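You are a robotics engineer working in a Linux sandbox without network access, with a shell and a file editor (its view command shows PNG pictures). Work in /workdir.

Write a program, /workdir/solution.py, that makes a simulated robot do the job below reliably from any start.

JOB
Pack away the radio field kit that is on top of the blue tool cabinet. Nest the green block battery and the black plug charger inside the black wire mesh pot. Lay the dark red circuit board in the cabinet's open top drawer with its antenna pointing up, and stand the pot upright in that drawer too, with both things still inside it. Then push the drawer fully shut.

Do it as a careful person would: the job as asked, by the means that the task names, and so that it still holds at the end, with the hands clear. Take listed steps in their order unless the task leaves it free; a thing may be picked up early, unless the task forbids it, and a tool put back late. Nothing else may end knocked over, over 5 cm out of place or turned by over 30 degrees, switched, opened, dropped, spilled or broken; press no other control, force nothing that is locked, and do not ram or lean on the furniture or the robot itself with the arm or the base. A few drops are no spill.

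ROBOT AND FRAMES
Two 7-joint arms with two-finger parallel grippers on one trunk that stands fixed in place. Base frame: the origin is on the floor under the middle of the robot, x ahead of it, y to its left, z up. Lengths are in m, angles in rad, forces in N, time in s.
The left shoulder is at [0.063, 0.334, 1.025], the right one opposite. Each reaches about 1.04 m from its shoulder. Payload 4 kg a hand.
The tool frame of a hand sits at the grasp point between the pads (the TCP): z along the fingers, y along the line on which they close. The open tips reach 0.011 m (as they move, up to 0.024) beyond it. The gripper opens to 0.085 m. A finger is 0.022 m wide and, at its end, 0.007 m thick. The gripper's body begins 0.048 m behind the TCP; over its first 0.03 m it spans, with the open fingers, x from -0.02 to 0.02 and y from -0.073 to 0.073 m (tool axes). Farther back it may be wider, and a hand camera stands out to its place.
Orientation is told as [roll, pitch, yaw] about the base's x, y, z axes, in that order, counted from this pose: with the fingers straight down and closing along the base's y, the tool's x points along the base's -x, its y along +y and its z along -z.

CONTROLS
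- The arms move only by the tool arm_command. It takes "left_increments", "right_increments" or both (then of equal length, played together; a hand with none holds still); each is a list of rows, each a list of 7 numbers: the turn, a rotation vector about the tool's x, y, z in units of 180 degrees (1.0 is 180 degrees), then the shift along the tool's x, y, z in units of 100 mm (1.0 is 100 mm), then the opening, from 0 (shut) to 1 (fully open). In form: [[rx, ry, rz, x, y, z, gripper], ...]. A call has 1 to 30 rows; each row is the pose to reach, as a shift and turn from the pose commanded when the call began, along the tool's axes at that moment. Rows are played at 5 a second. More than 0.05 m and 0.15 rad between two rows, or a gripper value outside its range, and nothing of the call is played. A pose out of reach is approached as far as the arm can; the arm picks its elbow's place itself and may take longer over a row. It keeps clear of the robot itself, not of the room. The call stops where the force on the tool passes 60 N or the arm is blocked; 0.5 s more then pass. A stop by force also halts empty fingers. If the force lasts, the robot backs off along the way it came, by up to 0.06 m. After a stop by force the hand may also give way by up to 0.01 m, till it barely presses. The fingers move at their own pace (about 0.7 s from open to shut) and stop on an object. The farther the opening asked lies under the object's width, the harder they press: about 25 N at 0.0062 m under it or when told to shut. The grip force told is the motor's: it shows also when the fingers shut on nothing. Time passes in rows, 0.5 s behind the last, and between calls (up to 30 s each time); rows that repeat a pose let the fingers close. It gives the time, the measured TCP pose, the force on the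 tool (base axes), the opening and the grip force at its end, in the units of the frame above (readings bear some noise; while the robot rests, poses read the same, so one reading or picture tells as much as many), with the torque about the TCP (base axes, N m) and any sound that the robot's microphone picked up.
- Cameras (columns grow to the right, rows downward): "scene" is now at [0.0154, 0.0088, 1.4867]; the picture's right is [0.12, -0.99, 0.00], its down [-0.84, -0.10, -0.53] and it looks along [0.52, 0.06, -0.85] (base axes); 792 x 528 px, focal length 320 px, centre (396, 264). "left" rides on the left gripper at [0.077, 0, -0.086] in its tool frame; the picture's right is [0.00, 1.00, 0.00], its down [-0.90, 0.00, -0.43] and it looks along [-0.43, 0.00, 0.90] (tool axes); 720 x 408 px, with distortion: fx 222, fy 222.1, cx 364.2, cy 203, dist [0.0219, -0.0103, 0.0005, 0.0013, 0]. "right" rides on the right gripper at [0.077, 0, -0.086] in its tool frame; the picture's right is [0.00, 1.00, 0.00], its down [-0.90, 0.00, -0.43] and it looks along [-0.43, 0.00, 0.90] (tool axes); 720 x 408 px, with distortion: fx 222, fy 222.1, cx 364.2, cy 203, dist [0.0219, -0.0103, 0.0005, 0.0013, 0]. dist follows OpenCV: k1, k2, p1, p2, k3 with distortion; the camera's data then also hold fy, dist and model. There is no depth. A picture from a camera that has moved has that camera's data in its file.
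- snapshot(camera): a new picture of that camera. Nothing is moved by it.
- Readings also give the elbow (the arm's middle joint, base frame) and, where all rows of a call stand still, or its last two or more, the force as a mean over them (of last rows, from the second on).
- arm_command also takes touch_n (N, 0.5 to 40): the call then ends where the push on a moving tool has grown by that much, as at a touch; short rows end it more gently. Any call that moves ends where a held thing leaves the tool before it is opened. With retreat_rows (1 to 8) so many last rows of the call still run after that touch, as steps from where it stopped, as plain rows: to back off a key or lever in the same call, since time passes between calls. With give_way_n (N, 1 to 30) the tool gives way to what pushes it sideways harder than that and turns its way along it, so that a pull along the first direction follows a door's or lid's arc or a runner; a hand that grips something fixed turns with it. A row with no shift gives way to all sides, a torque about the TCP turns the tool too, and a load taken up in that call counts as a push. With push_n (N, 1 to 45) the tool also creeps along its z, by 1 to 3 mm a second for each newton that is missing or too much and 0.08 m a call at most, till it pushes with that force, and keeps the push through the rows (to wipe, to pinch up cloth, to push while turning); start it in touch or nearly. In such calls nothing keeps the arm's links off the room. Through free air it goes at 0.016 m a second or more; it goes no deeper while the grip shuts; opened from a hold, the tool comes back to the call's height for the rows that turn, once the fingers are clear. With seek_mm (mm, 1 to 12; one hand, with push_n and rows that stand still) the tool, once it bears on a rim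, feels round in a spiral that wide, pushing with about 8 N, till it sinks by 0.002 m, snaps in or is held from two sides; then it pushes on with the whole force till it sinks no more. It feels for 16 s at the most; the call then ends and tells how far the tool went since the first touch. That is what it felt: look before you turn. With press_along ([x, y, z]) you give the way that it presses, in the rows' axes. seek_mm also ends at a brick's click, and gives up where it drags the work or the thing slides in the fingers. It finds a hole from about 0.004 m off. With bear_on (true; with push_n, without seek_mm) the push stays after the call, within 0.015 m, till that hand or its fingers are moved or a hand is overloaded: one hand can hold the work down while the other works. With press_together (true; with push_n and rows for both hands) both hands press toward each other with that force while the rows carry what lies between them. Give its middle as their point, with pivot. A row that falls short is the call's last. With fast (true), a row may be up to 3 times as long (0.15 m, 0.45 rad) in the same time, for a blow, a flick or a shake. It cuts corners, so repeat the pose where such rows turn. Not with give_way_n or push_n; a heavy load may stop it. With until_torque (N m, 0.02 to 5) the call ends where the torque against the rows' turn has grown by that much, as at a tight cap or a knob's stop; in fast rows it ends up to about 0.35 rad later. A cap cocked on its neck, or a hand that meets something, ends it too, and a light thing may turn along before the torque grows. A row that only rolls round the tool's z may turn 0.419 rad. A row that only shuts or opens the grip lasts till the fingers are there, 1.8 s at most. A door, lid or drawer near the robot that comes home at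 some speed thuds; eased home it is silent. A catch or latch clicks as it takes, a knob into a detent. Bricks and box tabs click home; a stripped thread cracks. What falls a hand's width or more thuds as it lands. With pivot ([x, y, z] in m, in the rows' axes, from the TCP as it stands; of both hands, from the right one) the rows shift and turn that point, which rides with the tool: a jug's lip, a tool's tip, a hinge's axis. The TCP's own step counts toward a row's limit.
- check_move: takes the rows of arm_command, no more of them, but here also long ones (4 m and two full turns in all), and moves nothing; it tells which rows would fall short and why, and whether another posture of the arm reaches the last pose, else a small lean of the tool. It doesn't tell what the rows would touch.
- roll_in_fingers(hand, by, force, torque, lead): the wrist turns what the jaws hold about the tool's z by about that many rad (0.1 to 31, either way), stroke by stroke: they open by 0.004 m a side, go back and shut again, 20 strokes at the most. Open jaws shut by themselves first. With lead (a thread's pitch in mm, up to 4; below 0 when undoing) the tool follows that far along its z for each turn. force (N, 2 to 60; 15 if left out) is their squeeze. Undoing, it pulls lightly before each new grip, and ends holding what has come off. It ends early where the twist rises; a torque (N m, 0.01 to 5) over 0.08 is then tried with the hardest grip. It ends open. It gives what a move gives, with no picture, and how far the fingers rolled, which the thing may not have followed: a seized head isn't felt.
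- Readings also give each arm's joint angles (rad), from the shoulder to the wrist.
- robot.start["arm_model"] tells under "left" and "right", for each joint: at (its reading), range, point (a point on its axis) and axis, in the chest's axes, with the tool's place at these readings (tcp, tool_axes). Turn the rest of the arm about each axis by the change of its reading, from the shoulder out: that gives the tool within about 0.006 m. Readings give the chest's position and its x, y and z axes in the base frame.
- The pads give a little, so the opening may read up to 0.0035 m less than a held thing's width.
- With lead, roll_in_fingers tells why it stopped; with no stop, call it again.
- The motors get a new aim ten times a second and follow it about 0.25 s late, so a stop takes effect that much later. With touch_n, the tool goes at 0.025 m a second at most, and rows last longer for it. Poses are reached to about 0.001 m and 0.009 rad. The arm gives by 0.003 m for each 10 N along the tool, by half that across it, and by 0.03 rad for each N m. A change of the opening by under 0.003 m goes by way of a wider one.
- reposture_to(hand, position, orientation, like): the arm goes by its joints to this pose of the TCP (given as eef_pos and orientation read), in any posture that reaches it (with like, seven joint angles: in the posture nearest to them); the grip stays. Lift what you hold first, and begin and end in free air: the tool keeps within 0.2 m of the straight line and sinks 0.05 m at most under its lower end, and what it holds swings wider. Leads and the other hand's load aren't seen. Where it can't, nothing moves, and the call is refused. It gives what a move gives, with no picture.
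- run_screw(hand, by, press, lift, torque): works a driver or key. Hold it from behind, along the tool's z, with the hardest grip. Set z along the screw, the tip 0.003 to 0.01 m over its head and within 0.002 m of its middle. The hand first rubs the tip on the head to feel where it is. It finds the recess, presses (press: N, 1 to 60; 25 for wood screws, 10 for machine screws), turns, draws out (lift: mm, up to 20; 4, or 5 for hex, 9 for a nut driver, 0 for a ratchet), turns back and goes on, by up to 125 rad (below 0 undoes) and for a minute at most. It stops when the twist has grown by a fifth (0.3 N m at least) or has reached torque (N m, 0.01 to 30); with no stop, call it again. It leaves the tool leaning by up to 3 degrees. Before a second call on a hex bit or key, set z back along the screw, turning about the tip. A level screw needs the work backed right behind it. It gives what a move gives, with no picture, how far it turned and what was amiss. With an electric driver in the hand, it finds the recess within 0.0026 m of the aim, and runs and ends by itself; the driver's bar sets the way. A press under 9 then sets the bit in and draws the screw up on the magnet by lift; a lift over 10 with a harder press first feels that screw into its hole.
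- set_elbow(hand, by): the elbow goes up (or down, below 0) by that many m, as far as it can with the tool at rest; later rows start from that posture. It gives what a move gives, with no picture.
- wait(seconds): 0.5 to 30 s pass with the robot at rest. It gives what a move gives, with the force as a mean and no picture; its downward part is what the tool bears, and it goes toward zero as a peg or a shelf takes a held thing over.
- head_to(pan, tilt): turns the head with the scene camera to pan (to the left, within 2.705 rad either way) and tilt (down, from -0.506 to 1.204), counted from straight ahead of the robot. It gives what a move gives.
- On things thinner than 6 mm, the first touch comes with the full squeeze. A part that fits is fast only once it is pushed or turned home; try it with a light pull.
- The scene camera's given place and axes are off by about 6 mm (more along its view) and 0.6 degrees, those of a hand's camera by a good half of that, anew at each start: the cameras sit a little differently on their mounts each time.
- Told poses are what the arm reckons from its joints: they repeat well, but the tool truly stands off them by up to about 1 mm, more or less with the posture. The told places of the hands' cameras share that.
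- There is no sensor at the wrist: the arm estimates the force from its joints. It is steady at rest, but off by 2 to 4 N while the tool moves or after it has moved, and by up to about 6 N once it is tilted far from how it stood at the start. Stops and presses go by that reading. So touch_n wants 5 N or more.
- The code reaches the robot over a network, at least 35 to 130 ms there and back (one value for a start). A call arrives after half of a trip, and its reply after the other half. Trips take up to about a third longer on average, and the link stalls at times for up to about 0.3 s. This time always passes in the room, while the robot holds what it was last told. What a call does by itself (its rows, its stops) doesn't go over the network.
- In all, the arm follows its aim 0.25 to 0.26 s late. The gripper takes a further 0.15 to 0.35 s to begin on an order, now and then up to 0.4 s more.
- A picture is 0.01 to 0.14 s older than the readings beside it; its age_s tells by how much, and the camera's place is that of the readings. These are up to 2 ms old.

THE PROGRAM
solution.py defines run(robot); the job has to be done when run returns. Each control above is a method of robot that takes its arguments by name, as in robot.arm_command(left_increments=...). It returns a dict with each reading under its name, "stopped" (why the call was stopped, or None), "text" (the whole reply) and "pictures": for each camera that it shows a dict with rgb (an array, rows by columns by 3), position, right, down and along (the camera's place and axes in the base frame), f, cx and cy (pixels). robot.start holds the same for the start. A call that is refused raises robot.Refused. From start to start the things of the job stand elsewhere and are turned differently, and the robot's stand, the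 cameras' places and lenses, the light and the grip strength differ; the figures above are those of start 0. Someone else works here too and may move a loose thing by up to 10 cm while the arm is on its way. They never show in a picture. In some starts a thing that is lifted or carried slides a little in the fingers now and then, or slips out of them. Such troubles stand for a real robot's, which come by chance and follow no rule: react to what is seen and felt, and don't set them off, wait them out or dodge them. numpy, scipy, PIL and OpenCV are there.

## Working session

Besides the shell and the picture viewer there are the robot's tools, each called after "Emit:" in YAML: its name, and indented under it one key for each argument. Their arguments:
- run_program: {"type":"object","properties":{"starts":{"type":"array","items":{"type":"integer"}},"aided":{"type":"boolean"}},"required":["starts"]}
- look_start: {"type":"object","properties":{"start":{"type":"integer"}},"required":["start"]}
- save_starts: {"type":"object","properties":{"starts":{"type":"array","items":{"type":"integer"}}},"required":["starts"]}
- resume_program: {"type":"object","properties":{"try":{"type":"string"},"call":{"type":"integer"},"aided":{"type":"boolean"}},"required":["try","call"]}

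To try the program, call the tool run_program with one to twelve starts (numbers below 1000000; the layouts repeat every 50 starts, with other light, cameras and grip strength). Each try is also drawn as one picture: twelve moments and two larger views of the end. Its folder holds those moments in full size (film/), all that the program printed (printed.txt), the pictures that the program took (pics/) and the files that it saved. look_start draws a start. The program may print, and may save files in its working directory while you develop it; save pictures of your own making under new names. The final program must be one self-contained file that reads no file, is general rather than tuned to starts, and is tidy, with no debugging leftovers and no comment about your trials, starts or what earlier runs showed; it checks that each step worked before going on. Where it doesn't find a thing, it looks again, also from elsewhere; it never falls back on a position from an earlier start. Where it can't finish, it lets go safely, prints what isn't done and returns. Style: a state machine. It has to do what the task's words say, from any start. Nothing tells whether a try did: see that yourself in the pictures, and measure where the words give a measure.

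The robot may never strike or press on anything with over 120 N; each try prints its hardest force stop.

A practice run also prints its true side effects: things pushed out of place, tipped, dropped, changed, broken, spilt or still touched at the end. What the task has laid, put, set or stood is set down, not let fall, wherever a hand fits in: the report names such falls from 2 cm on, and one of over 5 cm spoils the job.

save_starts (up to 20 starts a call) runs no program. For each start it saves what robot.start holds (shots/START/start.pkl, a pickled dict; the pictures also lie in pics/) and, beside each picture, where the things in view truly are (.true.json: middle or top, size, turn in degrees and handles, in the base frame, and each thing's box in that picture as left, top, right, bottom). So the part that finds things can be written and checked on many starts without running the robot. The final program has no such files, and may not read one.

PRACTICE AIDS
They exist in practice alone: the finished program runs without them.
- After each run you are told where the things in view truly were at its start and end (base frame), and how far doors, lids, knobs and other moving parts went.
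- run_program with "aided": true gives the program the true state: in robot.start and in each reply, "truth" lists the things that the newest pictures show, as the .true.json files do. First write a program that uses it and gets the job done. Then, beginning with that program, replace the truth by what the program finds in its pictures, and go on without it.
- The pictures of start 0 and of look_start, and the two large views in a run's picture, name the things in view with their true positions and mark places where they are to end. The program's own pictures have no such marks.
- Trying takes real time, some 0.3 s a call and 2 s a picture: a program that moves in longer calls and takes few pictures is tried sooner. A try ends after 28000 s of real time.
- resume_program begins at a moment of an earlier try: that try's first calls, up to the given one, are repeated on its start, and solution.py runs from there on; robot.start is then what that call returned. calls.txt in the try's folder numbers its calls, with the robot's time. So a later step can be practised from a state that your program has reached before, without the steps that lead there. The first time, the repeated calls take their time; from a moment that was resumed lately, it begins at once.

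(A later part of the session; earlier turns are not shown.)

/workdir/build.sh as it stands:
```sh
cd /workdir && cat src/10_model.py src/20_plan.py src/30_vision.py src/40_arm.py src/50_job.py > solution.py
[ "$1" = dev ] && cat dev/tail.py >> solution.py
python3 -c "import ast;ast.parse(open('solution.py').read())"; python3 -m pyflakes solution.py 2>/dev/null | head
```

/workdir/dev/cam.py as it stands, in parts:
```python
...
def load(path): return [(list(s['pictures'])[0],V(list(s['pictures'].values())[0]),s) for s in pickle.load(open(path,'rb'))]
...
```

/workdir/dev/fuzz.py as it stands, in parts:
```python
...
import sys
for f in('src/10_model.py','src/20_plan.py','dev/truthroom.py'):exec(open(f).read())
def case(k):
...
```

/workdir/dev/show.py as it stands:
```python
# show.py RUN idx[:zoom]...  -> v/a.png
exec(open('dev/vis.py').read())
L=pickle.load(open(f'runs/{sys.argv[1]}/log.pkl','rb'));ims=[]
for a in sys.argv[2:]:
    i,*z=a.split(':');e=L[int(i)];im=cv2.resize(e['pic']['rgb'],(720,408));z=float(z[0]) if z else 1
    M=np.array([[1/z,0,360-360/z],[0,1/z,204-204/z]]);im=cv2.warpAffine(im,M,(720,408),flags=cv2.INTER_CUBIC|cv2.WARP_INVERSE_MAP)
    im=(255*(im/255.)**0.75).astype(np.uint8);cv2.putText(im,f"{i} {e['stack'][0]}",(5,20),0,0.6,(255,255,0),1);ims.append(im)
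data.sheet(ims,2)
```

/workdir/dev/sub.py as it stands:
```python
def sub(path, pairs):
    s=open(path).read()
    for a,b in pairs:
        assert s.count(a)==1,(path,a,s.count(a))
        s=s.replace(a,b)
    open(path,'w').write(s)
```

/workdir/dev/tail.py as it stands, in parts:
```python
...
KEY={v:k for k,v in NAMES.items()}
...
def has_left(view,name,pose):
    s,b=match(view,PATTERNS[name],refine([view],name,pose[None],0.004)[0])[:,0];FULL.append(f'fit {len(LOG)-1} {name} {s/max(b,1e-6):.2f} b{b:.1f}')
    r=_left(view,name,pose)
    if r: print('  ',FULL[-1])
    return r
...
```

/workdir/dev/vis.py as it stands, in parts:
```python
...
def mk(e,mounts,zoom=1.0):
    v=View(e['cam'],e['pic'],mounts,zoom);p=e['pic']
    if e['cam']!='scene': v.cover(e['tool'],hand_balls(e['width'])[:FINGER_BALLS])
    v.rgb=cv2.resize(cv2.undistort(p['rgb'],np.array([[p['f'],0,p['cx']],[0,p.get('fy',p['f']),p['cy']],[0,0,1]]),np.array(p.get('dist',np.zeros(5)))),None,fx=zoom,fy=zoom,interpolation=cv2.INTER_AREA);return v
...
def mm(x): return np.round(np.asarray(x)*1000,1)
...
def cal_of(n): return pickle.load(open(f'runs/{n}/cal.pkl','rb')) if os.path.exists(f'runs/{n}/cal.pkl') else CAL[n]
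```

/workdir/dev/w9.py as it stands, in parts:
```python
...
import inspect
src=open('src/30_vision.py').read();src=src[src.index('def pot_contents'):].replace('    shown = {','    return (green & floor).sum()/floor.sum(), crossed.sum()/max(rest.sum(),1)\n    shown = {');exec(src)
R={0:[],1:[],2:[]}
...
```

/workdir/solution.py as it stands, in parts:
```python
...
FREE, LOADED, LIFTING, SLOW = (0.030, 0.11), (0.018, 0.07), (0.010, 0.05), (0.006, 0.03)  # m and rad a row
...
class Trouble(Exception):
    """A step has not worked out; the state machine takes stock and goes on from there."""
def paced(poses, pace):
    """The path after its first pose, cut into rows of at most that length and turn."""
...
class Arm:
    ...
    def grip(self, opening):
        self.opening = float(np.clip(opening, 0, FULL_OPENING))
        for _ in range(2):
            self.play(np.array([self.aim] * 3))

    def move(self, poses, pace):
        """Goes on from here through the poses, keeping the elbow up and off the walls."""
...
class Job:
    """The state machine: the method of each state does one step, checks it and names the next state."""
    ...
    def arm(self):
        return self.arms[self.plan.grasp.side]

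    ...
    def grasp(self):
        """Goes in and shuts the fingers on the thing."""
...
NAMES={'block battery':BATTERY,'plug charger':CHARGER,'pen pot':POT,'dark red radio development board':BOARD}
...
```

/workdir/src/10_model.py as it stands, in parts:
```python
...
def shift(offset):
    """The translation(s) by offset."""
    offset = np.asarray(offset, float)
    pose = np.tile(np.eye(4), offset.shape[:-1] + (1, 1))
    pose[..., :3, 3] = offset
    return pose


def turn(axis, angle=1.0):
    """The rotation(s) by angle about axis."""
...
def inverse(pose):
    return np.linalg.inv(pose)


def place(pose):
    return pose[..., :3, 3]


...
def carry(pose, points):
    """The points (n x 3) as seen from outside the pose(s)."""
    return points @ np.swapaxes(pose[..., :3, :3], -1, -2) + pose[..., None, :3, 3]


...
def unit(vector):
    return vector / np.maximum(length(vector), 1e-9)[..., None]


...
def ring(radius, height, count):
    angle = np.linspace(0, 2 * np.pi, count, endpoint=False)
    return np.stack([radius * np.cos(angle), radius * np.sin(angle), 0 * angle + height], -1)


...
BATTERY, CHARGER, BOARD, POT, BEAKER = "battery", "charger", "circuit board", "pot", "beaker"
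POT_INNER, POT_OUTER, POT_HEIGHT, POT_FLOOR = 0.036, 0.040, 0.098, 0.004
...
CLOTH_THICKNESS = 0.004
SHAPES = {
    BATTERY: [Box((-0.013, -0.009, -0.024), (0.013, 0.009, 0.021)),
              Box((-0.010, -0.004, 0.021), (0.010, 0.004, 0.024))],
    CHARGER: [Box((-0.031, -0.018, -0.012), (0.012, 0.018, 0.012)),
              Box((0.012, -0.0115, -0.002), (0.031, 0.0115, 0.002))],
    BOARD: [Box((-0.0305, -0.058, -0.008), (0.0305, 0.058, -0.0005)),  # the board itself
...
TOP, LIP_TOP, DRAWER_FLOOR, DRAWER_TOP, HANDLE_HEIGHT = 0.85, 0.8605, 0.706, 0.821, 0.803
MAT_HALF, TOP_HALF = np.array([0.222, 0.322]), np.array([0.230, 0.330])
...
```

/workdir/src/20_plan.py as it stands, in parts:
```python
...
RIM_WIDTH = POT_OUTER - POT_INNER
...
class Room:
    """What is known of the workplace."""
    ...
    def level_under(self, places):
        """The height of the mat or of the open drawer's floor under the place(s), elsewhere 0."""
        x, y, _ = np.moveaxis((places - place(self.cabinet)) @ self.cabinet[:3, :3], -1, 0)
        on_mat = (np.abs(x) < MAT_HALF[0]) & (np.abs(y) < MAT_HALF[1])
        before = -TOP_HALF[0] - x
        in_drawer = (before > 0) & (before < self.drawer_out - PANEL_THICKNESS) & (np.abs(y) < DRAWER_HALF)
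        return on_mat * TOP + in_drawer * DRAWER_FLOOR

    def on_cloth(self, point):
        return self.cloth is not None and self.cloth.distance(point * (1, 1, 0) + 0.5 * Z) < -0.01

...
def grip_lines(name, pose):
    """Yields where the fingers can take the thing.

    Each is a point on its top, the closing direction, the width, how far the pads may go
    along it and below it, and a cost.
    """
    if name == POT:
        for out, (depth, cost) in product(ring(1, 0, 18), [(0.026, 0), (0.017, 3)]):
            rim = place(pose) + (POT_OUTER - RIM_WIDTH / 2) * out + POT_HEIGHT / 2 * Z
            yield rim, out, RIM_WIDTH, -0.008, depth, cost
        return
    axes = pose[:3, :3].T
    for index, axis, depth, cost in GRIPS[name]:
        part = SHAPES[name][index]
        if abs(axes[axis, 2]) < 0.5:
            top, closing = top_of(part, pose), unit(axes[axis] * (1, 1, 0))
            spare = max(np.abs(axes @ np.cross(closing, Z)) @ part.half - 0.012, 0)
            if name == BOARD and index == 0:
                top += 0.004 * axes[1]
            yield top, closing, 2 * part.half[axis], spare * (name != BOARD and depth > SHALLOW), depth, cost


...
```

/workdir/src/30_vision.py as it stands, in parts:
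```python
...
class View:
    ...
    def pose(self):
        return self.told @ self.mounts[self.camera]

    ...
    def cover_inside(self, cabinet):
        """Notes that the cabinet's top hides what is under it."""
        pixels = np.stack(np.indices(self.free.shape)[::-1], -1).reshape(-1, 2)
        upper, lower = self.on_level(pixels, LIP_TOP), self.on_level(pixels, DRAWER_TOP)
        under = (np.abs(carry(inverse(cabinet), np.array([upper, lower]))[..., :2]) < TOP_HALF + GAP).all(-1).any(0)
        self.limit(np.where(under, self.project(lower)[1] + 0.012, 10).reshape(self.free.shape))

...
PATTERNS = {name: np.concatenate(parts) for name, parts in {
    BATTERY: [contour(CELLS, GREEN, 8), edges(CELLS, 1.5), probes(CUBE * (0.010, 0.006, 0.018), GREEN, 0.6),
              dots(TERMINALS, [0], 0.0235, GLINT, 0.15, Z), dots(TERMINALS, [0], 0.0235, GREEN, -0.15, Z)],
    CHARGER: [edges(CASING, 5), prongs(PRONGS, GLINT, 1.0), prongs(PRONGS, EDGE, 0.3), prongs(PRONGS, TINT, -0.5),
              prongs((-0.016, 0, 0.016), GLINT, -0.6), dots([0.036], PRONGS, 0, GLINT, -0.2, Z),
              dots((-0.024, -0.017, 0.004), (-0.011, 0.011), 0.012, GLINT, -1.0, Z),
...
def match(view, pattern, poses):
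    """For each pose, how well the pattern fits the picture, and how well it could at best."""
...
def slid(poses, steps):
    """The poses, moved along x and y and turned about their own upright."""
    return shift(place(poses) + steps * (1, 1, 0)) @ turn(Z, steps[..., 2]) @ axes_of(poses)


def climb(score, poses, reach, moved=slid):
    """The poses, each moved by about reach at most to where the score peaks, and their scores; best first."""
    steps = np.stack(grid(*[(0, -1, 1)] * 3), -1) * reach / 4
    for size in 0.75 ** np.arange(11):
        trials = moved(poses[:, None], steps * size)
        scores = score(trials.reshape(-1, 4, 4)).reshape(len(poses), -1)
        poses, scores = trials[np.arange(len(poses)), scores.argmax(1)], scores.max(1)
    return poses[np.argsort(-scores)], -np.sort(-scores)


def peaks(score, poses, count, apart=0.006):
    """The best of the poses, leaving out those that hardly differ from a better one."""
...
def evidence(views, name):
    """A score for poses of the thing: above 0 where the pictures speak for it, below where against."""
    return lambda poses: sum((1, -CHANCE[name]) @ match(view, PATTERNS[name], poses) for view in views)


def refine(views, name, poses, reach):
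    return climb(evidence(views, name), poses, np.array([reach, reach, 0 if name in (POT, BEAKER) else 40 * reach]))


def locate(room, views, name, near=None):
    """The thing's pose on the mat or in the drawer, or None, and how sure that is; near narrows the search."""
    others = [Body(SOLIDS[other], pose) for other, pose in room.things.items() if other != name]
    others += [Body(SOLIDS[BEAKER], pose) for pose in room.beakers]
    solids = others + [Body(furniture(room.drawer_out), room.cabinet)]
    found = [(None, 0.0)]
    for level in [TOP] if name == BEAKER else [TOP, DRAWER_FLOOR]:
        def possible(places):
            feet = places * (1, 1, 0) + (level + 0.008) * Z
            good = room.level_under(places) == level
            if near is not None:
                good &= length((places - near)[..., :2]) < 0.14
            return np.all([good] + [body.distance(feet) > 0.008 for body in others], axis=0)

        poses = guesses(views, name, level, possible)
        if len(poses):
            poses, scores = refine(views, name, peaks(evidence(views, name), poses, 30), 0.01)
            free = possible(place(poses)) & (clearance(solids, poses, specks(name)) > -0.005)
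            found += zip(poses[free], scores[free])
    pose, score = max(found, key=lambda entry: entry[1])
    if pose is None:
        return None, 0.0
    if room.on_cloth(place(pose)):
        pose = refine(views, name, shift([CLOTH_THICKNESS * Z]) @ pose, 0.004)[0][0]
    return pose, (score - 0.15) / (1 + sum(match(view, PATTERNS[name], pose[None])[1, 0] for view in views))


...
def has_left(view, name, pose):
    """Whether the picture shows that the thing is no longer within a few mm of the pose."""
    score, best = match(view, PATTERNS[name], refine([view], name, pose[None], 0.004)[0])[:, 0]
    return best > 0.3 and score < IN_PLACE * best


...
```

View /workdir/v/a.png

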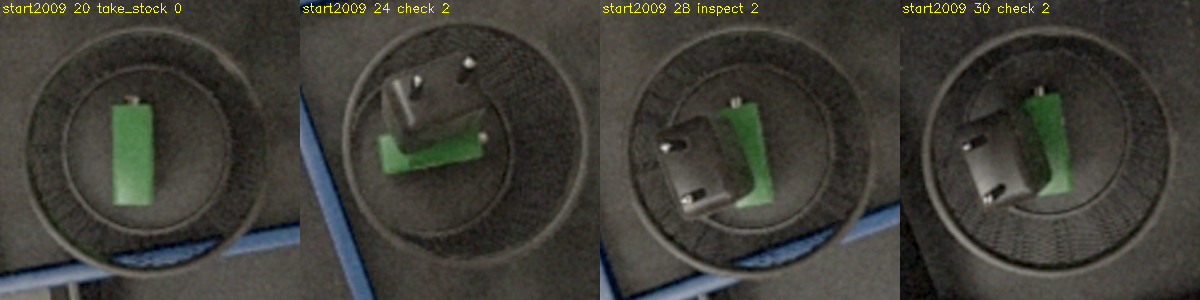

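```bash
cd /workdir && python3 - <<'E'
exec(open('dev/sub.py').read())
sub('src/20_plan.py',[
('''    def on_cloth(self, point):
''','''    def settled(self, name, poses):
        """The level pose(s), tilted where the thing stands on the mat but reaches over its front lip."""
        points = carry(inverse(self.cabinet) @ poses, SHAPES[name][0].points())
        front, back = points[..., 0].min(-1), points[..., 0].max(-1)
        leans = (front < -MAT_HALF[0] - 0.003) & (self.level_under(place(poses)) == TOP)
        heel = self.cabinet @ shift(back[..., None] * X + TOP * Z)
        return heel @ turn(Y, leans * np.arctan2(LIP_TOP - TOP, back + MAT_HALF[0])) @ inverse(heel) @ poses

    def on_cloth(self, point):
'''),
('''        for out, (depth, cost) in product(ring(1, 0, 18), [(0.026, 0), (0.017, 3)]):
            rim = place(pose) + (POT_OUTER - RIM_WIDTH / 2) * out + POT_HEIGHT / 2 * Z
            yield rim, out, RIM_WIDTH, -0.008, depth, cost
''','''        rim = carry(pose, ring(POT_OUTER - RIM_WIDTH / 2, POT_HEIGHT / 2, 18))
        for top, (depth, cost) in product(rim, [(0.026, 0), (0.017, 3)]):
            yield top, unit((top - rim.mean(0)) * (1, 1, 0)), RIM_WIDTH, -0.008, depth, cost
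''')])
sub('src/20_plan.py',[('SHAPES[name][0].points())\n        front','SOLIDS[name][0].points())\n        front')])
sub('src/30_vision.py',[
('''def refine(views, name, poses, reach):
    return climb(evidence(views, name), poses, np.array([reach, reach, 0 if name in (POT, BEAKER) else 40 * reach]))
''','''def refine(score, name, poses, reach):
    return climb(score, poses, np.array([reach, reach, 0 if name in (POT, BEAKER) else 40 * reach]))
'''),
('''    found = [(None, 0.0)]
    for level''','''    found = [(None, 0.0)]

    def fit(poses):
        return evidence(views, name)(room.settled(name, poses))

    for level'''),
('''            poses, scores = refine(views, name, peaks(evidence(views, name), poses, 30), 0.01)
''','''            poses, scores = refine(fit, name, peaks(fit, poses, 30), 0.01)
            poses = room.settled(name, poses)
'''),
('''        pose = refine(views, name, shift([CLOTH_THICKNESS * Z]) @ pose, 0.004)[0][0]
''','''        pose = refine(fit, name, shift([CLOTH_THICKNESS * Z]) @ pose, 0.004)[0][0]
'''),
('''    score, best = match(view, PATTERNS[name], refine([view], name, pose[None], 0.004)[0])[:, 0]
''','''    score, best = match(view, PATTERNS[name], refine(evidence([view], name), name, pose[None], 0.004)[0])[:, 0]
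'''),
('''def climb(score, poses, reach, moved=slid):''','''def climb(score, poses, reach):'''),
('''trials = moved(poses[:, None], steps * size)''','''trials = slid(poses[:, None], steps * size)'''),
])
sub('dev/tail.py',[('refine([view],name,','refine(evidence([view],name),name,')])
E
cat > dev/w14.py <<'E'
# re-run locate on logged pictures: w14.py RUN name idx...
exec(open('dev/vis.py').read())
n=sys.argv[1];name={'b':BATTERY,'c':CHARGER,'p':POT,'d':BOARD}[sys.argv[2]]
L=pickle.load(open(f'runs/{n}/log.pkl','rb'));cab,M=cal_of(n)
for a in sys.argv[3:]:
    ii=[int(x) for x in a.split(',')];vs=[mk(L[i],M) for i in ii]
    for v in vs: v.cover_inside(cab)
    room=Room(cab,0.2);t=L[ii[-1]]['known'][KEY[name]];t0=time.time()
    p,s=locate(room,vs,name,near=None if len(ii)>1 else np.array(t['centre']))
    print(a,round(s,2),p is not None and (mm(place(p)-t['centre']),round(np.degrees(np.arccos(min(1,np.abs(p[2,:3]).max()))),1),t['tilt'],has_left(vs[-1],name,p)),round(time.time()-t0,1))
E
python3 dev/w14.py 025_start1039 p 1,2,3,4 27 29,30,31,32,33,34 35 36 38 39 40 41 43
```

```text
1,2,3,4 0.36 (array([0. , 0.3, 0. ]), np.float64(0.0), 0, np.False_) 0.5
27 0.23 (array([0.1, 0.9, 0. ]), np.float64(0.0), 0, np.False_) 0.1
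29,30,31,32,33,34 0.29 (array([-0.6,  0.1,  1. ]), np.float64(11.5), 11, np.False_) 0.7
35 0.14 (array([-0.9,  2.5,  1.1]), np.float64(11.6), 11, np.False_) 0.1
36 0.21 (array([0. , 0.5, 0.9]), np.float64(11.4), 11, np.False_) 0.1
38 0.14 (array([-0.7,  2.5,  1. ]), np.float64(11.6), 11, np.False_) 0.1
39 0.22 (array([-0.1,  0.2,  0.9]), np.float64(11.4), 11, np.False_) 0.1
40 0.14 (array([-1. ,  2.7,  1.1]), np.float64(11.6), 11, np.False_) 0.1
41 0.22 (array([-0.2,  0.7,  0.9]), np.float64(11.4), 11, np.False_) 0.1
43 0.25 (array([-1.2,  2.3,  0. ]), np.float64(0.0), 0, np.False_) 0.1
```

```bash
cd /workdir && cat > dev/drop.py <<'E'

import os
_carry=Job.carry;DROPPED=set()
def carry_(self):
    name=self.plan.grasp.name
    if name in (BOARD,POT) and self.plan.goal is drawer_places and name not in DROPPED:
        DROPPED.add(name);x0=-0.19-0.04*os.urandom(1)[0]/255
        lift,*onward=self.plan.legs
        self.arm.move(lift,LIFTING);way=paced(np.concatenate(onward),(0.003,0.02))
        x=place(inverse(self.room.cabinet)@way@self.plan.grasp.hold)[:,0]
        k=max(np.argmax(x<x0),1);self.arm.move(way[:k+1],LOADED)
        print('  TEST drop',name,round(x[k],3));self.arm.grip(self.arm.width+0.025);self.holding=False
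        raise Trouble('test drop')
    return _carry(self)
Job.carry=carry_
_stock=Job.take_stock
def stock_(self):
    if DROPPED: print('  ',[(NAMES[k][:7],np.round(t['centre']-place(self.room.cabinet),3).tolist(),t['tilt']) for k,t in KNOWN.items() if k in NAMES])
    return _stock(self)
Job.take_stock=stock_
MOST_TROUBLES=6
E
sh build.sh dev; cat dev/drop.py >> solution.py
```

```text
(no output)
```

Emit:
run_program:
  starts: [1033,1034,1037,1038,1035,2022]
  aided: true

```text
start 1033: the program ran to its end; ended at 771 s after 362 calls; force stops 0; side effects: pen pot was let fall 4 cm into its place; picture: runs/026_start1033/film.png
truly, at the start (base frame, m): block battery middle [0.8, 0.23, 0.874], turned 16.0 degrees; pen pot middle [0.686, 0.016, 0.899], turned 25.0 degrees; plug charger middle [0.696, 0.164, 0.862], turned 140.0 degrees; dark red radio development board middle [0.656, -0.134, 0.858], turned 174.0 degrees; top tool cabinet drawer inside top [0.616, -0.04, 0.706], turned -90.0 degrees; top tool cabinet drawer middle [0.519, -0.04, 0.741], slid to 0.2 (shut 0.0, open 0.375); stub antenna middle [0.622, -0.09, 0.896], turned 174.0 degrees; radio module middle [0.634, -0.1, 0.867], turned 174.0 degrees; TARE key middle [0.561, 0.397, 0.822], slid to -0.0 (shut 0.0, open 0.002)
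truly, at the end (base frame, m): block battery middle [0.632, 0.051, 0.868], turned 53.0 degrees; pen pot middle [0.628, 0.045, 0.905], turned 16.0 degrees; plug charger middle [0.648, 0.047, 0.905], turned 0.0 degrees; dark red radio development board middle [0.503, -0.181, 0.714], turned 170.0 degrees; top tool cabinet drawer inside top [0.616, -0.04, 0.706], turned -90.0 degrees; top tool cabinet drawer middle [0.519, -0.04, 0.741], slid to 0.2 (shut 0.0, open 0.375); TARE key middle [0.561, 0.397, 0.822], slid to -0.0 (shut 0.0, open 0.002)
truly, parts that move: top tool cabinet drawer slides from 0 (shut) to 375 (open) mm: 200 at the start, 200 to 200 on the way, 200 at the end; TARE key slides from 0 (shut) to 2 (open) mm: -0 at the start, -0 to -0 on the way, -0 at the end; hot plate switch turns from -12 (shut) to 12 (open) degrees: -12 at the start, -12 to -12 on the way, -12 at the end; hot plate heat knob turns from -120 (shut) to 120 (open) degrees: -0 at the start, -0 to -0 on the way, -0 at the end; hot plate cooling rotor turns from 0 (shut) to 360 (open) degrees: 0 at the start, 0 to 0 on the way, 0 at the end; development board RESET button slides from 0 (shut) to 1 (open) mm: -0 at the start, -0 to -0 on the way, -0 at the end
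The battery is in the pot.
The charger is in the pot.
  STOP 87 stopped in row 1 (right hand): the held thing left the tool; the commanded pose is now the
CARRY: the right arm did not get through: stopped in row 1 (right hand): the held thing left the tool; the commanded pose is now the measured one
   [('battery', [-0.144, 0.062, 0.863], 90), ('pot', [-0.137, 0.058, 0.899], 0), ('charger', [-0.147, 0.064, 0.902], 90), ('circuit', [-0.169, -0.095, 0.858], 0)]
The circuit board is in the drawer.
  TEST drop pot -0.222
CARRY: test drop
   [('battery', [-0.193, 0.092, 0.868], 98), ('pot', [-0.197, 0.086, 0.905], 10), ('charger', [-0.177, 0.088, 0.905], 80), ('circuit', [-0.322, -0.14, 0.714], 0)]
   locate 33 charger n1 s0.00 e89.2
   locate 34 charger n1 s-0.00 e152.7
   locate 35 charger n1 s-0.02 e89.2
INSPECT: the charger is not where it should be
   [('battery', [-0.193, 0.092, 0.868], 98), ('pot', [-0.197, 0.086, 0.905], 10), ('charger', [-0.177, 0.088, 0.905], 80), ('circuit', [-0.322, -0.14, 0.714], 0)]
   locate 41 charger n6 s0.00 enan
TAKE_STOCK: the charger is not to be seen
   [('battery', [-0.193, 0.092, 0.868], 98), ('pot', [-0.197, 0.086, 0.905], 10), ('charger', [-0.177, 0.088, 0.905], 80), ('circuit', [-0.322, -0.14, 0.714], 0)]
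   locate 48 charger n6 s0.04 e358.6
   locate 50 charger n1 s0.08 e379.7
The charger has been moved.
   locate 51 charger n1 s0.16 e382.3
   fit 52 charger 0.28 b2.4
   locate 53 charger n1 s0.12 e354.5
The charger has been moved.
   locate 54 charger n1 s0.16 e357.2
GRASP: the fingers did not get the charger
   [('battery', [-0.193, 0.092, 0.868], 98), ('pot', [-0.197, 0.086, 0.905], 10), ('charger', [-0.177, 0.088, 0.905], 80), ('circuit', [-0.322, -0.14, 0.714], 0)]
   locate 61 charger n6 s0.00 enan
TAKE_STOCK: the charger is not to be seen
   [('battery', [-0.193, 0.092, 0.868], 98), ('pot', [-0.197, 0.086, 0.905], 10), ('charger', [-0.177, 0.088, 0.905], 80), ('circuit', [-0.322, -0.14, 0.714], 0)]
   locate 68 charger n6 s0.00 enan
TAKE_STOCK: the charger is not to be seen
Not done: the charger is not in the pot; the pot is not in the drawer; the drawer is not shut.
steps 66 pics 70 ['drawer 0.20100000000000018']

start 1034: the program ran to its end; ended at 695 s after 375 calls; force stops 0; side effects: none; picture: runs/026_start1034/film.png
truly, at the start (base frame, m): block battery middle [0.664, -0.039, 0.874], turned -126.0 degrees; pen pot middle [0.62, -0.11, 0.899], turned -90.0 degrees; plug charger middle [0.797, -0.014, 0.862], turned -137.0 degrees; dark red radio development board middle [0.612, -0.316, 0.858], turned 143.0 degrees; top tool cabinet drawer inside top [0.566, -0.09, 0.706], turned -90.0 degrees; top tool cabinet drawer middle [0.469, -0.09, 0.741], slid to 0.2 (shut 0.0, open 0.375); stub antenna middle [0.607, -0.261, 0.896], turned 143.0 degrees; empty beaker middle [0.75, 0.11, 0.897], turned -90.0 degrees; radio module middle [0.611, -0.276, 0.867], turned 143.0 degrees; TARE key middle [0.511, 0.347, 0.822],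 slid to -0.0 (shut 0.0, open 0.002)
truly, at the end (base frame, m): block battery middle [0.617, -0.091, 0.867], turned 77.0 degrees; pen pot middle [0.621, -0.109, 0.899], turned -89.0 degrees; plug charger middle [0.628, -0.11, 0.884], turned 52.0 degrees; dark red radio development board middle [0.599, -0.248, 0.859], turned 100.0 degrees; top tool cabinet drawer inside top [0.566, -0.09, 0.706], turned -90.0 degrees; top tool cabinet drawer middle [0.469, -0.09, 0.741], slid to 0.2 (shut 0.0, open 0.375); TARE key middle [0.511, 0.347, 0.822], slid to -0.0 (shut 0.0, open 0.002); stub antenna middle [0.632, -0.204, 0.896], turned 100.0 degrees; parts scale middle [0.565, 0.385, 0.811], turned -90.0 degrees; radio module middle [0.625, -0.218, 0.868], turned 100.0 degrees; purple pasted board middle [0.565, 0.54, 0.801], turned -78.0 degrees
truly, parts that move: top tool cabinet drawer slides from 0 (shut) to 375 (open) mm: 200 at the start, 200 to 200 on the way, 200 at the end; TARE key slides from 0 (shut) to 2 (open) mm: -0 at the start, -0 to -0 on the way, -0 at the end; hot plate switch turns from -12 (shut) to 12 (open) degrees: -12 at the start, -12 to -12 on the way, -12 at the end; hot plate heat knob turns from -120 (shut) to 120 (open) degrees: -0 at the start, -0 to -0 on the way, -0 at the end; hot plate cooling rotor turns from 0 (shut) to 360 (open) degrees: 0 at the start, 0 to 0 on the way, 0 at the end; second tool cabinet drawer slides from 0 (shut) to 375 (open) mm: 0 at the start, 0 to 0 on the way, 0 at the end
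  STOP 39 stopped in row 8 (right hand): the held thing left the tool; the commanded pose is now the
CARRY: the right arm did not get through: stopped in row 8 (right hand): the held thing left the tool; the commanded pose is now the measured one
The battery is in the pot.
  STOP 106 stopped in row 8 (right hand): the held thing left the tool; the commanded pose is now the
CARRY: the right arm did not get through: stopped in row 8 (right hand): the held thing left the tool; the commanded pose is now the measured one
The charger is in the pot.
  TEST drop circuit board -0.202
CARRY: test drop
   [('battery', [-0.158, -0.002, 0.867], 90), ('pot', [-0.154, -0.02, 0.899], 0), ('charger', [-0.147, -0.021, 0.884], 48), ('circuit', [-0.191, -0.213, 0.859], 2)]
   locate 36 circuit board n6 s0.09 e5.9
   locate 37 circuit board n1 s0.21 e5.8
   fit 38 circuit board 0.37 b3.7
   fit 38 pot 0.31 b1.5
   locate 39 circuit board n1 s0.21 e5.8
   locate 41 circuit board n1 s0.22 e5.9
  STOP 226 stopped in row 3 (right hand): the held thing left the tool; the commanded pose is now the
  STOP 227 stopped in row 2 (right hand): the held thing left the tool; the commanded pose is now the
GRASP: the fingers did not get the circuit board
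   [('battery', [-0.158, -0.002, 0.867], 90), ('pot', [-0.154, -0.02, 0.899], 0), ('charger', [-0.147, -0.021, 0.884], 48), ('circuit', [-0.198, -0.201, 0.859], 2)]
   locate 48 circuit board n6 s0.09 e5.7
   locate 49 circuit board n1 s0.18 e5.5
   fit 50 circuit board 0.39 b3.8
   locate 51 circuit board n1 s0.19 e5.6
   locate 52 circuit board n1 s0.18 e5.6
GRASP: the fingers did not get the circuit board
   [('battery', [-0.158, -0.002, 0.867], 90), ('pot', [-0.154, -0.02, 0.899], 0), ('charger', [-0.147, -0.021, 0.884], 48), ('circuit', [-0.174, -0.218, 0.859], 2)]
   locate 59 circuit board n6 s0.14 e5.3
   locate 60 circuit board n1 s0.22 e5.0
GRASP: the fingers did not get the circuit board
   [('battery', [-0.158, -0.002, 0.867], 90), ('pot', [-0.154, -0.02, 0.899], 0), ('charger', [-0.147, -0.021, 0.884], 48), ('circuit', [-0.177, -0.193, 0.859], 2)]
   locate 67 circuit board n6 s0.12 e5.6
   locate 68 circuit board n1 s0.21 e5.2
GRASP: the fingers did not get the circuit board
Not done: the circuit board is not in the drawer; the pot is not in the drawer; the drawer is not shut.
steps 77 pics 70 ['drawer 0.20050000000000018']

start 1037: the program ran to its end; ended at 632 s after 325 calls; force stops 0; side effects: none; picture: runs/026_start1037/film.png
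truly, at the start (base frame, m): block battery middle [0.643, 0.249, 0.874], turned -29.0 degrees; pen pot middle [0.658, -0.027, 0.899], turned 42.0 degrees; plug charger middle [0.731, 0.08, 0.862], turned -92.0 degrees; dark red radio development board middle [0.673, -0.176, 0.858], turned 107.0 degrees; top tool cabinet drawer inside top [0.616, -0.04, 0.706], turned -90.0 degrees; top tool cabinet drawer middle [0.519, -0.04, 0.741], slid to 0.2 (shut 0.0, open 0.375); stub antenna middle [0.701, -0.128, 0.896], turned 107.0 degrees; radio module middle [0.696, -0.143, 0.867], turned 107.0 degrees; TARE key middle [0.561, 0.397, 0.822], slid to -0.0 (shut 0.0, open 0.002); empty beaker middle [0.8, 0.16, 0.897], turned -90.0 degrees
truly, at the end (base frame, m): block battery middle [0.675, -0.027, 0.867], turned 26.0 degrees; pen pot middle [0.655, -0.024, 0.899], turned 41.0 degrees; plug charger middle [0.651, -0.019, 0.872], turned 55.0 degrees; dark red radio development board middle [0.608, -0.181, 0.86], turned 57.0 degrees; top tool cabinet drawer inside top [0.616, -0.04, 0.706], turned -90.0 degrees; top tool cabinet drawer middle [0.519, -0.04, 0.741], slid to 0.2 (shut 0.0, open 0.375); TARE key middle [0.561, 0.397, 0.822], slid to -0.0 (shut 0.0, open 0.002)
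truly, parts that move: top tool cabinet drawer slides from 0 (shut) to 375 (open) mm: 200 at the start, 200 to 200 on the way, 200 at the end; TARE key slides from 0 (shut) to 2 (open) mm: -0 at the start, -0 to -0 on the way, -0 at the end; hot plate switch turns from -12 (shut) to 12 (open) degrees: -12 at the start, -12 to -12 on the way, -12 at the end; hot plate heat knob turns from -120 (shut) to 120 (open) degrees: -0 at the start, -0 to -0 on the way, -0 at the end
The battery is in the pot.
The charger is in the pot.
  TEST drop circuit board -0.221
CARRY: test drop
   [('battery', [-0.149, 0.013, 0.867], 90), ('pot', [-0.169, 0.016, 0.899], 0), ('charger', [-0.173, 0.021, 0.872], 90), ('circuit', [-0.219, -0.149, 0.86], 2)]
   locate 20 circuit board n6 s0.12 e8.3
   locate 21 circuit board n1 s0.16 e8.4
GRASP: the fingers did not get the circuit board
   [('battery', [-0.149, 0.013, 0.867], 90), ('pot', [-0.169, 0.016, 0.899], 0), ('charger', [-0.173, 0.021, 0.872], 90), ('circuit', [-0.216, -0.144, 0.86], 2)]
   locate 28 circuit board n6 s0.15 e8.1
   locate 30 circuit board n1 s0.22 e8.0
   fit 31 circuit board 0.24 b3.7
   locate 32 circuit board n1 s0.21 e8.1
   locate 33 circuit board n1 s0.20 e8.1
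GRASP: the fingers did not get the circuit board
   [('battery', [-0.149, 0.013, 0.867], 90), ('pot', [-0.169, 0.016, 0.899], 0), ('charger', [-0.173, 0.021, 0.872], 90), ('circuit', [-0.216, -0.144, 0.86], 2)]
   locate 40 circuit board n6 s0.16 e7.8
   locate 41 circuit board n1 s0.17 e7.8
GRASP: the fingers did not get the circuit board
   [('battery', [-0.149, 0.013, 0.867], 90), ('pot', [-0.169, 0.016, 0.899], 0), ('charger', [-0.173, 0.021, 0.872], 90), ('circuit', [-0.216, -0.144, 0.86], 2)]
   locate 48 circuit board n6 s0.12 e8.1
   locate 49 circuit board n1 s0.20 e7.9
GRASP: the fingers did not get the circuit board
   [('battery', [-0.149, 0.013, 0.867], 90), ('pot', [-0.169, 0.016, 0.899], 0), ('charger', [-0.173, 0.021, 0.872], 90), ('circuit', [-0.216, -0.141, 0.86], 2)]
   locate 56 circuit board n6 s0.15 e7.9
   locate 57 circuit board n1 s0.23 e8.3
GRASP: the fingers did not get the circuit board
SURVEY: arm_command was refused: row 1 steps farther than a row can; nothing moved
Not done: the circuit board is not in the drawer; the pot is not in the drawer; the drawer is not shut.
steps 66 pics 59 ['drawer 0.20100000000000018']

start 1038: the program ran to its end; ended at 704 s after 366 calls; force stops 0; side effects: none; picture: runs/026_start1038/film.png
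truly, at the start (base frame, m): block battery middle [0.799, 0.023, 0.874], turned -56.0 degrees; pen pot middle [0.638, -0.044, 0.899], turned -16.0 degrees; plug charger middle [0.682, 0.248, 0.862], turned 143.0 degrees; dark red radio development board middle [0.621, -0.268, 0.858], turned 56.0 degrees; top tool cabinet drawer inside top [0.566, -0.04, 0.706], turned -90.0 degrees; top tool cabinet drawer middle [0.469, -0.04, 0.741], slid to 0.2 (shut 0.0, open 0.375); stub antenna middle [0.675, -0.259, 0.896], turned 56.0 degrees
truly, at the end (base frame, m): block battery middle [0.638, -0.045, 0.863], turned 177.0 degrees; pen pot middle [0.641, -0.045, 0.899], turned -15.0 degrees; plug charger middle [0.639, -0.045, 0.883], turned 12.0 degrees; dark red radio development board middle [0.56, -0.209, 0.86], turned 100.0 degrees; top tool cabinet drawer inside top [0.566, -0.04, 0.706], turned -90.0 degrees; top tool cabinet drawer middle [0.469, -0.04, 0.741], slid to 0.2 (shut 0.0, open 0.375); TARE key middle [0.511, 0.397, 0.822], slid to -0.0 (shut 0.0, open 0.002); stub antenna middle [0.595, -0.165, 0.897], turned 100.0 degrees; radio module middle [0.587, -0.179, 0.868], turned 100.0 degrees; parts scale middle [0.565, 0.435, 0.811], turned -90.0 degrees
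truly, parts that move: top tool cabinet drawer slides from 0 (shut) to 375 (open) mm: 200 at the start, 200 to 200 on the way, 200 at the end; TARE key slides from 0 (shut) to 2 (open) mm: -0 at the start, -0 to -0 on the way, -0 at the end; hot plate switch turns from -12 (shut) to 12 (open) degrees: -12 at the start, -12 to -12 on the way, -12 at the end; hot plate heat knob turns from -120 (shut) to 120 (open) degrees: -0 at the start, -0 to -0 on the way, -0 at the end; hot plate cooling rotor turns from 0 (shut) to 360 (open) degrees: 0 at the start, 0 to 0 on the way, 0 at the end
The battery is in the pot.
The charger is in the pot.
  TEST drop circuit board -0.21
CARRY: test drop
   [('battery', [-0.138, -0.006, 0.863], 90), ('pot', [-0.135, -0.006, 0.899], 0), ('charger', [-0.137, -0.006, 0.883], 0), ('circuit', [-0.211, -0.201, 0.86], 2)]
   locate 20 circuit board n6 s0.09 e7.1
   locate 21 circuit board n1 s0.16 e7.1
GRASP: the fingers did not get the circuit board
   [('battery', [-0.138, -0.006, 0.863], 90), ('pot', [-0.135, -0.006, 0.899], 0), ('charger', [-0.137, -0.006, 0.883], 0), ('circuit', [-0.213, -0.186, 0.86], 2)]
   locate 28 circuit board n6 s0.07 e7.3
   locate 30 circuit board n1 s0.17 e7.5
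GRASP: the fingers did not get the circuit board
   [('battery', [-0.138, -0.006, 0.863], 90), ('pot', [-0.135, -0.006, 0.899], 0), ('charger', [-0.137, -0.006, 0.883], 0), ('circuit', [-0.213, -0.186, 0.86], 2)]
   locate 37 circuit board n6 s0.08 e7.3
   locate 38 circuit board n1 s0.21 e7.3
GRASP: the fingers did not get the circuit board
   [('battery', [-0.138, -0.006, 0.863], 90), ('pot', [-0.135, -0.006, 0.899], 0), ('charger', [-0.137, -0.006, 0.883], 0), ('circuit', [-0.213, -0.186, 0.86], 2)]
   locate 45 circuit board n6 s0.08 e7.3
   locate 46 circuit board n1 s0.16 e7.2
  STOP 267 stopped in row 3 (right hand): the held thing left the tool; the commanded pose is now the
GRASP: the fingers did not get the circuit board
   [('battery', [-0.138, -0.006, 0.863], 90), ('pot', [-0.135, -0.006, 0.899], 0), ('charger', [-0.137, -0.006, 0.883], 0), ('circuit', [-0.215, -0.17, 0.86], 2)]
   locate 53 circuit board n6 s0.07 e7.6
   locate 54 circuit board n1 s0.16 e7.5
GRASP: the fingers did not get the circuit board
   [('battery', [-0.138, -0.006, 0.863], 90), ('pot', [-0.135, -0.006, 0.899], 0), ('charger', [-0.137, -0.006, 0.883], 0), ('circuit', [-0.216, -0.17, 0.86], 2)]
   locate 61 circuit board n6 s0.08 e7.7
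   locate 62 circuit board n1 s0.16 e7.6
   fit 63 circuit board 0.28 b3.8
   locate 64 circuit board n1 s0.16 e7.6
   locate 65 circuit board n1 s0.16 e7.6
GRASP: the fingers did not get the circuit board
Not done: the circuit board is not in the drawer; the pot is not in the drawer; the drawer is not shut.
steps 71 pics 67 ['drawer 0.20050000000000018']

start 1035: the program ran to its end; ended at 764 s after 396 calls; force stops 0; side effects: none; picture: runs/026_start1035/film.png
truly, at the start (base frame, m): block battery middle [0.823, 0.112, 0.874], turned -83.0 degrees; pen pot middle [0.635, 0.056, 0.899], turned -106.0 degrees; plug charger middle [0.638, 0.238, 0.862], turned -107.0 degrees; dark red radio development board middle [0.633, -0.218, 0.858], turned 149.0 degrees; top tool cabinet drawer inside top [0.566, 0.01, 0.706], turned -90.0 degrees; top tool cabinet drawer middle [0.469, 0.01, 0.741], slid to 0.2 (shut 0.0, open 0.375); stub antenna middle [0.621, -0.164, 0.896], turned 149.0 degrees; radio module middle [0.628, -0.178, 0.867], turned 149.0 degrees
truly, at the end (base frame, m): block battery middle [0.635, 0.049, 0.863], turned -27.0 degrees; pen pot middle [0.636, 0.055, 0.899], turned -105.0 degrees; plug charger middle [0.634, 0.056, 0.883], turned 130.0 degrees; dark red radio development board middle [0.563, -0.176, 0.86], turned 153.0 degrees; top tool cabinet drawer inside top [0.566, 0.01, 0.706], turned -90.0 degrees; top tool cabinet drawer middle [0.469, 0.01, 0.741], slid to 0.2 (shut 0.0, open 0.375); TARE key middle [0.511, 0.447, 0.822], slid to -0.0 (shut 0.0, open 0.002); stub antenna middle [0.549, -0.123, 0.899], turned 153.0 degrees; radio module middle [0.555, -0.136, 0.869], turned 153.0 degrees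; parts scale middle [0.565, 0.485, 0.811], turned -90.0 degrees
truly, parts that move: top tool cabinet drawer slides from 0 (shut) to 375 (open) mm: 200 at the start, 200 to 200 on the way, 200 at the end; TARE key slides from 0 (shut) to 2 (open) mm: -0 at the start, -0 to -0 on the way, -0 at the end; hot plate switch turns from -12 (shut) to 12 (open) degrees: -12 at the start, -12 to -12 on the way, -12 at the end; hot plate heat knob turns from -120 (shut) to 120 (open) degrees: -0 at the start, -0 to -0 on the way, -0 at the end; hot plate cooling rotor turns from 0 (shut) to 360 (open) degrees: 0 at the start, 0 to 0 on the way, 0 at the end; second tool cabinet drawer slides from 0 (shut) to 375 (open) mm: 0 at the start, 0 to 0 on the way, 0 at the end
The battery is in the pot.
The charger is in the pot.
  TEST drop circuit board -0.219
CARRY: test drop
   [('battery', [-0.14, 0.04, 0.863], 90), ('pot', [-0.139, 0.046, 0.899], 0), ('charger', [-0.141, 0.047, 0.883], 0), ('circuit', [-0.214, -0.187, 0.863], 10)]
   locate 20 circuit board n6 s0.13 e4.1
   locate 21 circuit board n1 s0.26 e4.8
GRASP: the fingers did not get the circuit board
   [('battery', [-0.14, 0.04, 0.863], 90), ('pot', [-0.139, 0.046, 0.899], 0), ('charger', [-0.141, 0.047, 0.883], 0), ('circuit', [-0.207, -0.188, 0.86], 2)]
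   locate 28 circuit board n6 s0.09 e6.3
   locate 30 circuit board n1 s0.21 e6.5
   fit 31 circuit board 0.26 b3.8
   locate 32 circuit board n1 s0.21 e6.4
   locate 33 circuit board n1 s0.21 e6.5
GRASP: the fingers did not get the circuit board
   [('battery', [-0.14, 0.04, 0.863], 90), ('pot', [-0.139, 0.046, 0.899], 0), ('charger', [-0.141, 0.047, 0.883], 0), ('circuit', [-0.207, -0.188, 0.86], 2)]
   locate 40 circuit board n6 s0.10 e6.7
   locate 41 circuit board n1 s0.21 e6.3
GRASP: the fingers did not get the circuit board
   [('battery', [-0.14, 0.04, 0.863], 90), ('pot', [-0.139, 0.046, 0.899], 0), ('charger', [-0.141, 0.047, 0.883], 0), ('circuit', [-0.207, -0.188, 0.86], 2)]
   locate 48 circuit board n6 s0.07 e6.9
   locate 49 circuit board n1 s0.21 e6.5
   fit 50 circuit board 0.23 b3.8
   locate 51 circuit board n1 s0.20 e6.4
   locate 52 circuit board n1 s0.20 e6.2
GRASP: the fingers did not get the circuit board
   [('battery', [-0.14, 0.04, 0.863], 90), ('pot', [-0.139, 0.046, 0.899], 0), ('charger', [-0.141, 0.047, 0.883], 0), ('circuit', [-0.207, -0.188, 0.86], 2)]
   locate 59 circuit board n6 s0.10 e6.4
   locate 60 circuit board n1 s0.21 e6.4
   fit 61 circuit board 0.26 b3.8
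   locate 62 circuit board n1 s0.22 e6.6
   locate 63 circuit board n1 s0.21 e6.5
GRASP: the fingers did not get the circuit board
   [('battery', [-0.14, 0.04, 0.863], 90), ('pot', [-0.139, 0.046, 0.899], 0), ('charger', [-0.141, 0.047, 0.883], 0), ('circuit', [-0.207, -0.188, 0.86], 2)]
   locate 70 circuit board n6 s0.06 e6.7
   locate 71 circuit board n1 s0.22 e6.5
GRASP: the fingers did not get the circuit board
Not done: the circuit board is not in the drawer; the pot is not in the drawer; the drawer is not shut.
steps 79 pics 73 ['drawer 0.20100000000000018']

start 2022: the program ran to its end; ended at 693 s after 361 calls; force stops 0; side effects: none; picture: runs/026_start2022/film.png
truly, at the start (base frame, m): block battery middle [0.859, 0.027, 0.874], turned 174.0 degrees; pen pot middle [0.767, 0.029, 0.899], turned 8.0 degrees; plug charger middle [0.815, 0.198, 0.862], turned 101.0 degrees; dark red radio development board middle [0.782, -0.241, 0.858], turned 81.0 degrees; top tool cabinet drawer inside top [0.716, -0.04, 0.706], turned -90.0 degrees; top tool cabinet drawer middle [0.619, -0.04, 0.741], slid to 0.2 (shut 0.0, open 0.375)
truly, at the end (base frame, m): block battery middle [0.754, -0.065, 0.863], turned -164.0 degrees; pen pot middle [0.763, -0.06, 0.899], turned 12.0 degrees; plug charger middle [0.763, -0.061, 0.889], turned 48.0 degrees; dark red radio development board middle [0.716, -0.152, 0.86], turned 72.0 degrees; top tool cabinet drawer inside top [0.716, -0.04, 0.706], turned -90.0 degrees; top tool cabinet drawer middle [0.619, -0.04, 0.741], slid to 0.2 (shut 0.0, open 0.375)
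truly, parts that move: top tool cabinet drawer slides from 0 (shut) to 375 (open) mm: 200 at the start, 200 to 200 on the way, 200 at the end; TARE key slides from 0 (shut) to 2 (open) mm: -0 at the start, -0 to -0 on the way, -0 at the end; hot plate switch turns from -12 (shut) to 12 (open) degrees: -12 at the start, -12 to -12 on the way, -12 at the end; hot plate heat knob turns from -120 (shut) to 120 (open) degrees: -0 at the start, -0 to -0 on the way, -0 at the end; hot plate cooling rotor turns from 0 (shut) to 360 (open) degrees: 0 at the start, 0 to 0 on the way, 0 at the end
The pot is on a handier spot.
The battery is in the pot.
The charger is in the pot.
  TEST drop circuit board -0.209
CARRY: test drop
   [('battery', [-0.172, -0.028, 0.863], 90), ('pot', [-0.162, -0.023, 0.899], 0), ('charger', [-0.162, -0.024, 0.889], 90), ('circuit', [-0.195, -0.195, 0.86], 2)]
   locate 23 circuit board n6 s0.16 e5.6
   locate 24 circuit board n1 s0.26 e5.6
GRASP: the fingers did not get the circuit board
   [('battery', [-0.172, -0.028, 0.863], 90), ('pot', [-0.162, -0.023, 0.899], 0), ('charger', [-0.162, -0.024, 0.889], 90), ('circuit', [-0.194, -0.158, 0.86], 2)]
   locate 31 circuit board n6 s0.15 e5.4
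   locate 32 circuit board n1 s0.25 e5.7
  STOP 173 stopped in row 3 (right hand): the held thing left the tool; the commanded pose is now the
GRASP: the fingers did not get the circuit board
   [('battery', [-0.172, -0.028, 0.863], 90), ('pot', [-0.162, -0.023, 0.899], 0), ('charger', [-0.162, -0.024, 0.889], 90), ('circuit', [-0.192, -0.13, 0.86], 2)]
   locate 39 circuit board n6 s0.18 e5.2
   locate 40 circuit board n1 s0.24 e5.7
  STOP 215 stopped in row 3 (right hand): the held thing left the tool; the commanded pose is now the
GRASP: the fingers did not get the circuit board
   [('battery', [-0.17, -0.024, 0.863], 90), ('pot', [-0.161, -0.019, 0.899], 0), ('charger', [-0.161, -0.02, 0.889], 90), ('circuit', [-0.193, -0.111, 0.86], 2)]
   locate 47 circuit board n6 s0.14 e5.6
   locate 48 circuit board n1 s0.25 e6.3
GRASP: the fingers did not get the circuit board
   [('battery', [-0.17, -0.024, 0.863], 90), ('pot', [-0.161, -0.019, 0.899], 0), ('charger', [-0.161, -0.02, 0.889], 90), ('circuit', [-0.208, -0.111, 0.86], 2)]
   locate 55 circuit board n6 s0.14 e7.0
   locate 56 circuit board n1 s0.22 e7.1
   fit 57 circuit board 0.27 b3.7
   locate 58 circuit board n1 s0.22 e7.1
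   locate 59 circuit board n1 s0.21 e7.2
GRASP: the fingers did not get the circuit board
   [('battery', [-0.17, -0.024, 0.863], 90), ('pot', [-0.161, -0.019, 0.899], 0), ('charger', [-0.161, -0.02, 0.889], 90), ('circuit', [-0.208, -0.111, 0.86], 2)]
   locate 66 circuit board n6 s0.14 e7.3
   locate 67 circuit board n1 s0.21 e7.3
GRASP: the fingers did not get the circuit board
Not done: the circuit board is not in the drawer; the pot is not in the drawer; the drawer is not shut.
steps 78 pics 69 ['drawer 0.20050000000000018']
```

```bash
cd /workdir && python3 dev/show.py 026_start1037 21:2.2 22:1 41:2.2 42:1 && cp v/a.png v/b.png; sed -n '/test/,$p' runs/026_start1037/trace.txt | head -3; grep -n "grasp\|survey" runs/026_start1037/trace.txt; python3 dev/show.py 026_start1033 32:2.5 33:2.5 41:2.5 51:2; grep -n "locate 3[0-5]\|locate 41\|take_stock" runs/026_start1033/trace.txt; cat dev/calls.py
```

```text
2:survey calls 4-24 t48 cpu1 
18:grasp calls 33-36 t79 cpu0 battery right nestings c0>5 w0.0268
33:grasp calls 53-56 t118 cpu0 charger right nestings c6>9 w0.0372
48:grasp calls 79-82 t173 cpu0 circuit board right drawer_places c0>1 w0.0604
50:survey calls 87-114 t222 cpu2 circuit board right drawer_places c0>1 w0.0853
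64:grasp calls 125-131 t264 cpu0 circuit board right drawer_places c0>1 w0.0853
66:survey calls 132-159 t306 cpu3 circuit board right drawer_places c0>1 w0.0853
89:grasp calls 184-190 t370 cpu0 circuit board right drawer_places c1>1 w0.0848
91:survey calls 191-217 t410 cpu3 circuit board right drawer_places c1>1 w0.0848
105:grasp calls 229-235 t456 cpu0 circuit board right drawer_places c2>2 w0.0460
107:survey calls 236-263 t501 cpu3 circuit board right drawer_places c2>2 w0.0853
121:grasp calls 273-279 t545 cpu0 circuit board right drawer_places c5>1 w0.0853
123:survey calls 280-307 t588 cpu3 circuit board right drawer_places c5>1 w0.0853
137:grasp calls 314-320 t623 cpu0 circuit board left drawer_places c4>1 w0.0460
139:survey calls 321-322 t626 cpu0 circuit board left drawer_places c4>1 w0.0460
9:take_stock calls 24-24 t47 cpu7 
55:take_stock calls 118-118 t225 cpu9 circuit board right drawer_places c1>1 w0.0850
78:locate 31 circuit board n6 s0.17 e1.7
79:locate 31 pot n6 s0.43 e0.7
80:locate 31 battery n6 s0.00 enan
81:locate 31 charger n6 s0.19 e176.0
82:locate 32 pot n1 s0.19 e1.8
83:take_stock calls 182-185 t358 cpu10 pot left drawer_places c0>1 w0.0853
85:locate 33 charger n1 s0.00 e89.2
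86:locate 34 charger n1 s-0.00 e152.7
87:locate 35 charger n1 s-0.02 e89.2
91:locate 41 circuit board n6 s0.18 e2.4
92:locate 41 pot n6 s0.31 e1.0
93:locate 41 battery n6 s0.00 enan
94:locate 41 charger n6 s0.00 enan
96:take_stock calls 227-230 t437 cpu9 charger left nestings c1>6 w0.0853
104:take_stock calls 258-261 t491 cpu11 charger left nestings c1>6 w0.0853
134:take_stock calls 325-328 t711 cpu12 charger right nestings c5>10 w0.0853
142:take_stock calls 357-360 t766 cpu11 charger right nestings c5>10 w0.0853
import pickle,sys,numpy as np
C=pickle.load(open(f'runs/{sys.argv[1]}/calls.pkl','rb'));side=sys.argv[2]
for i in range(int(sys.argv[3]),int(sys.argv[4])):
    c,a,r,st=C[i]
    if c!='snapshot': print(i,st,c[:3],a.get('touch_n',''),r['clock'],r['stopped'] and r['stopped'][:60],r[side+'_eef_pos'],r[side+'_orientation'],r[side+'_grip_width'],r[side+'_ft_force'],[l for l in r['text'].split('\n') if 'sound' in l.lower() or 'heard' in l.lower()])
```

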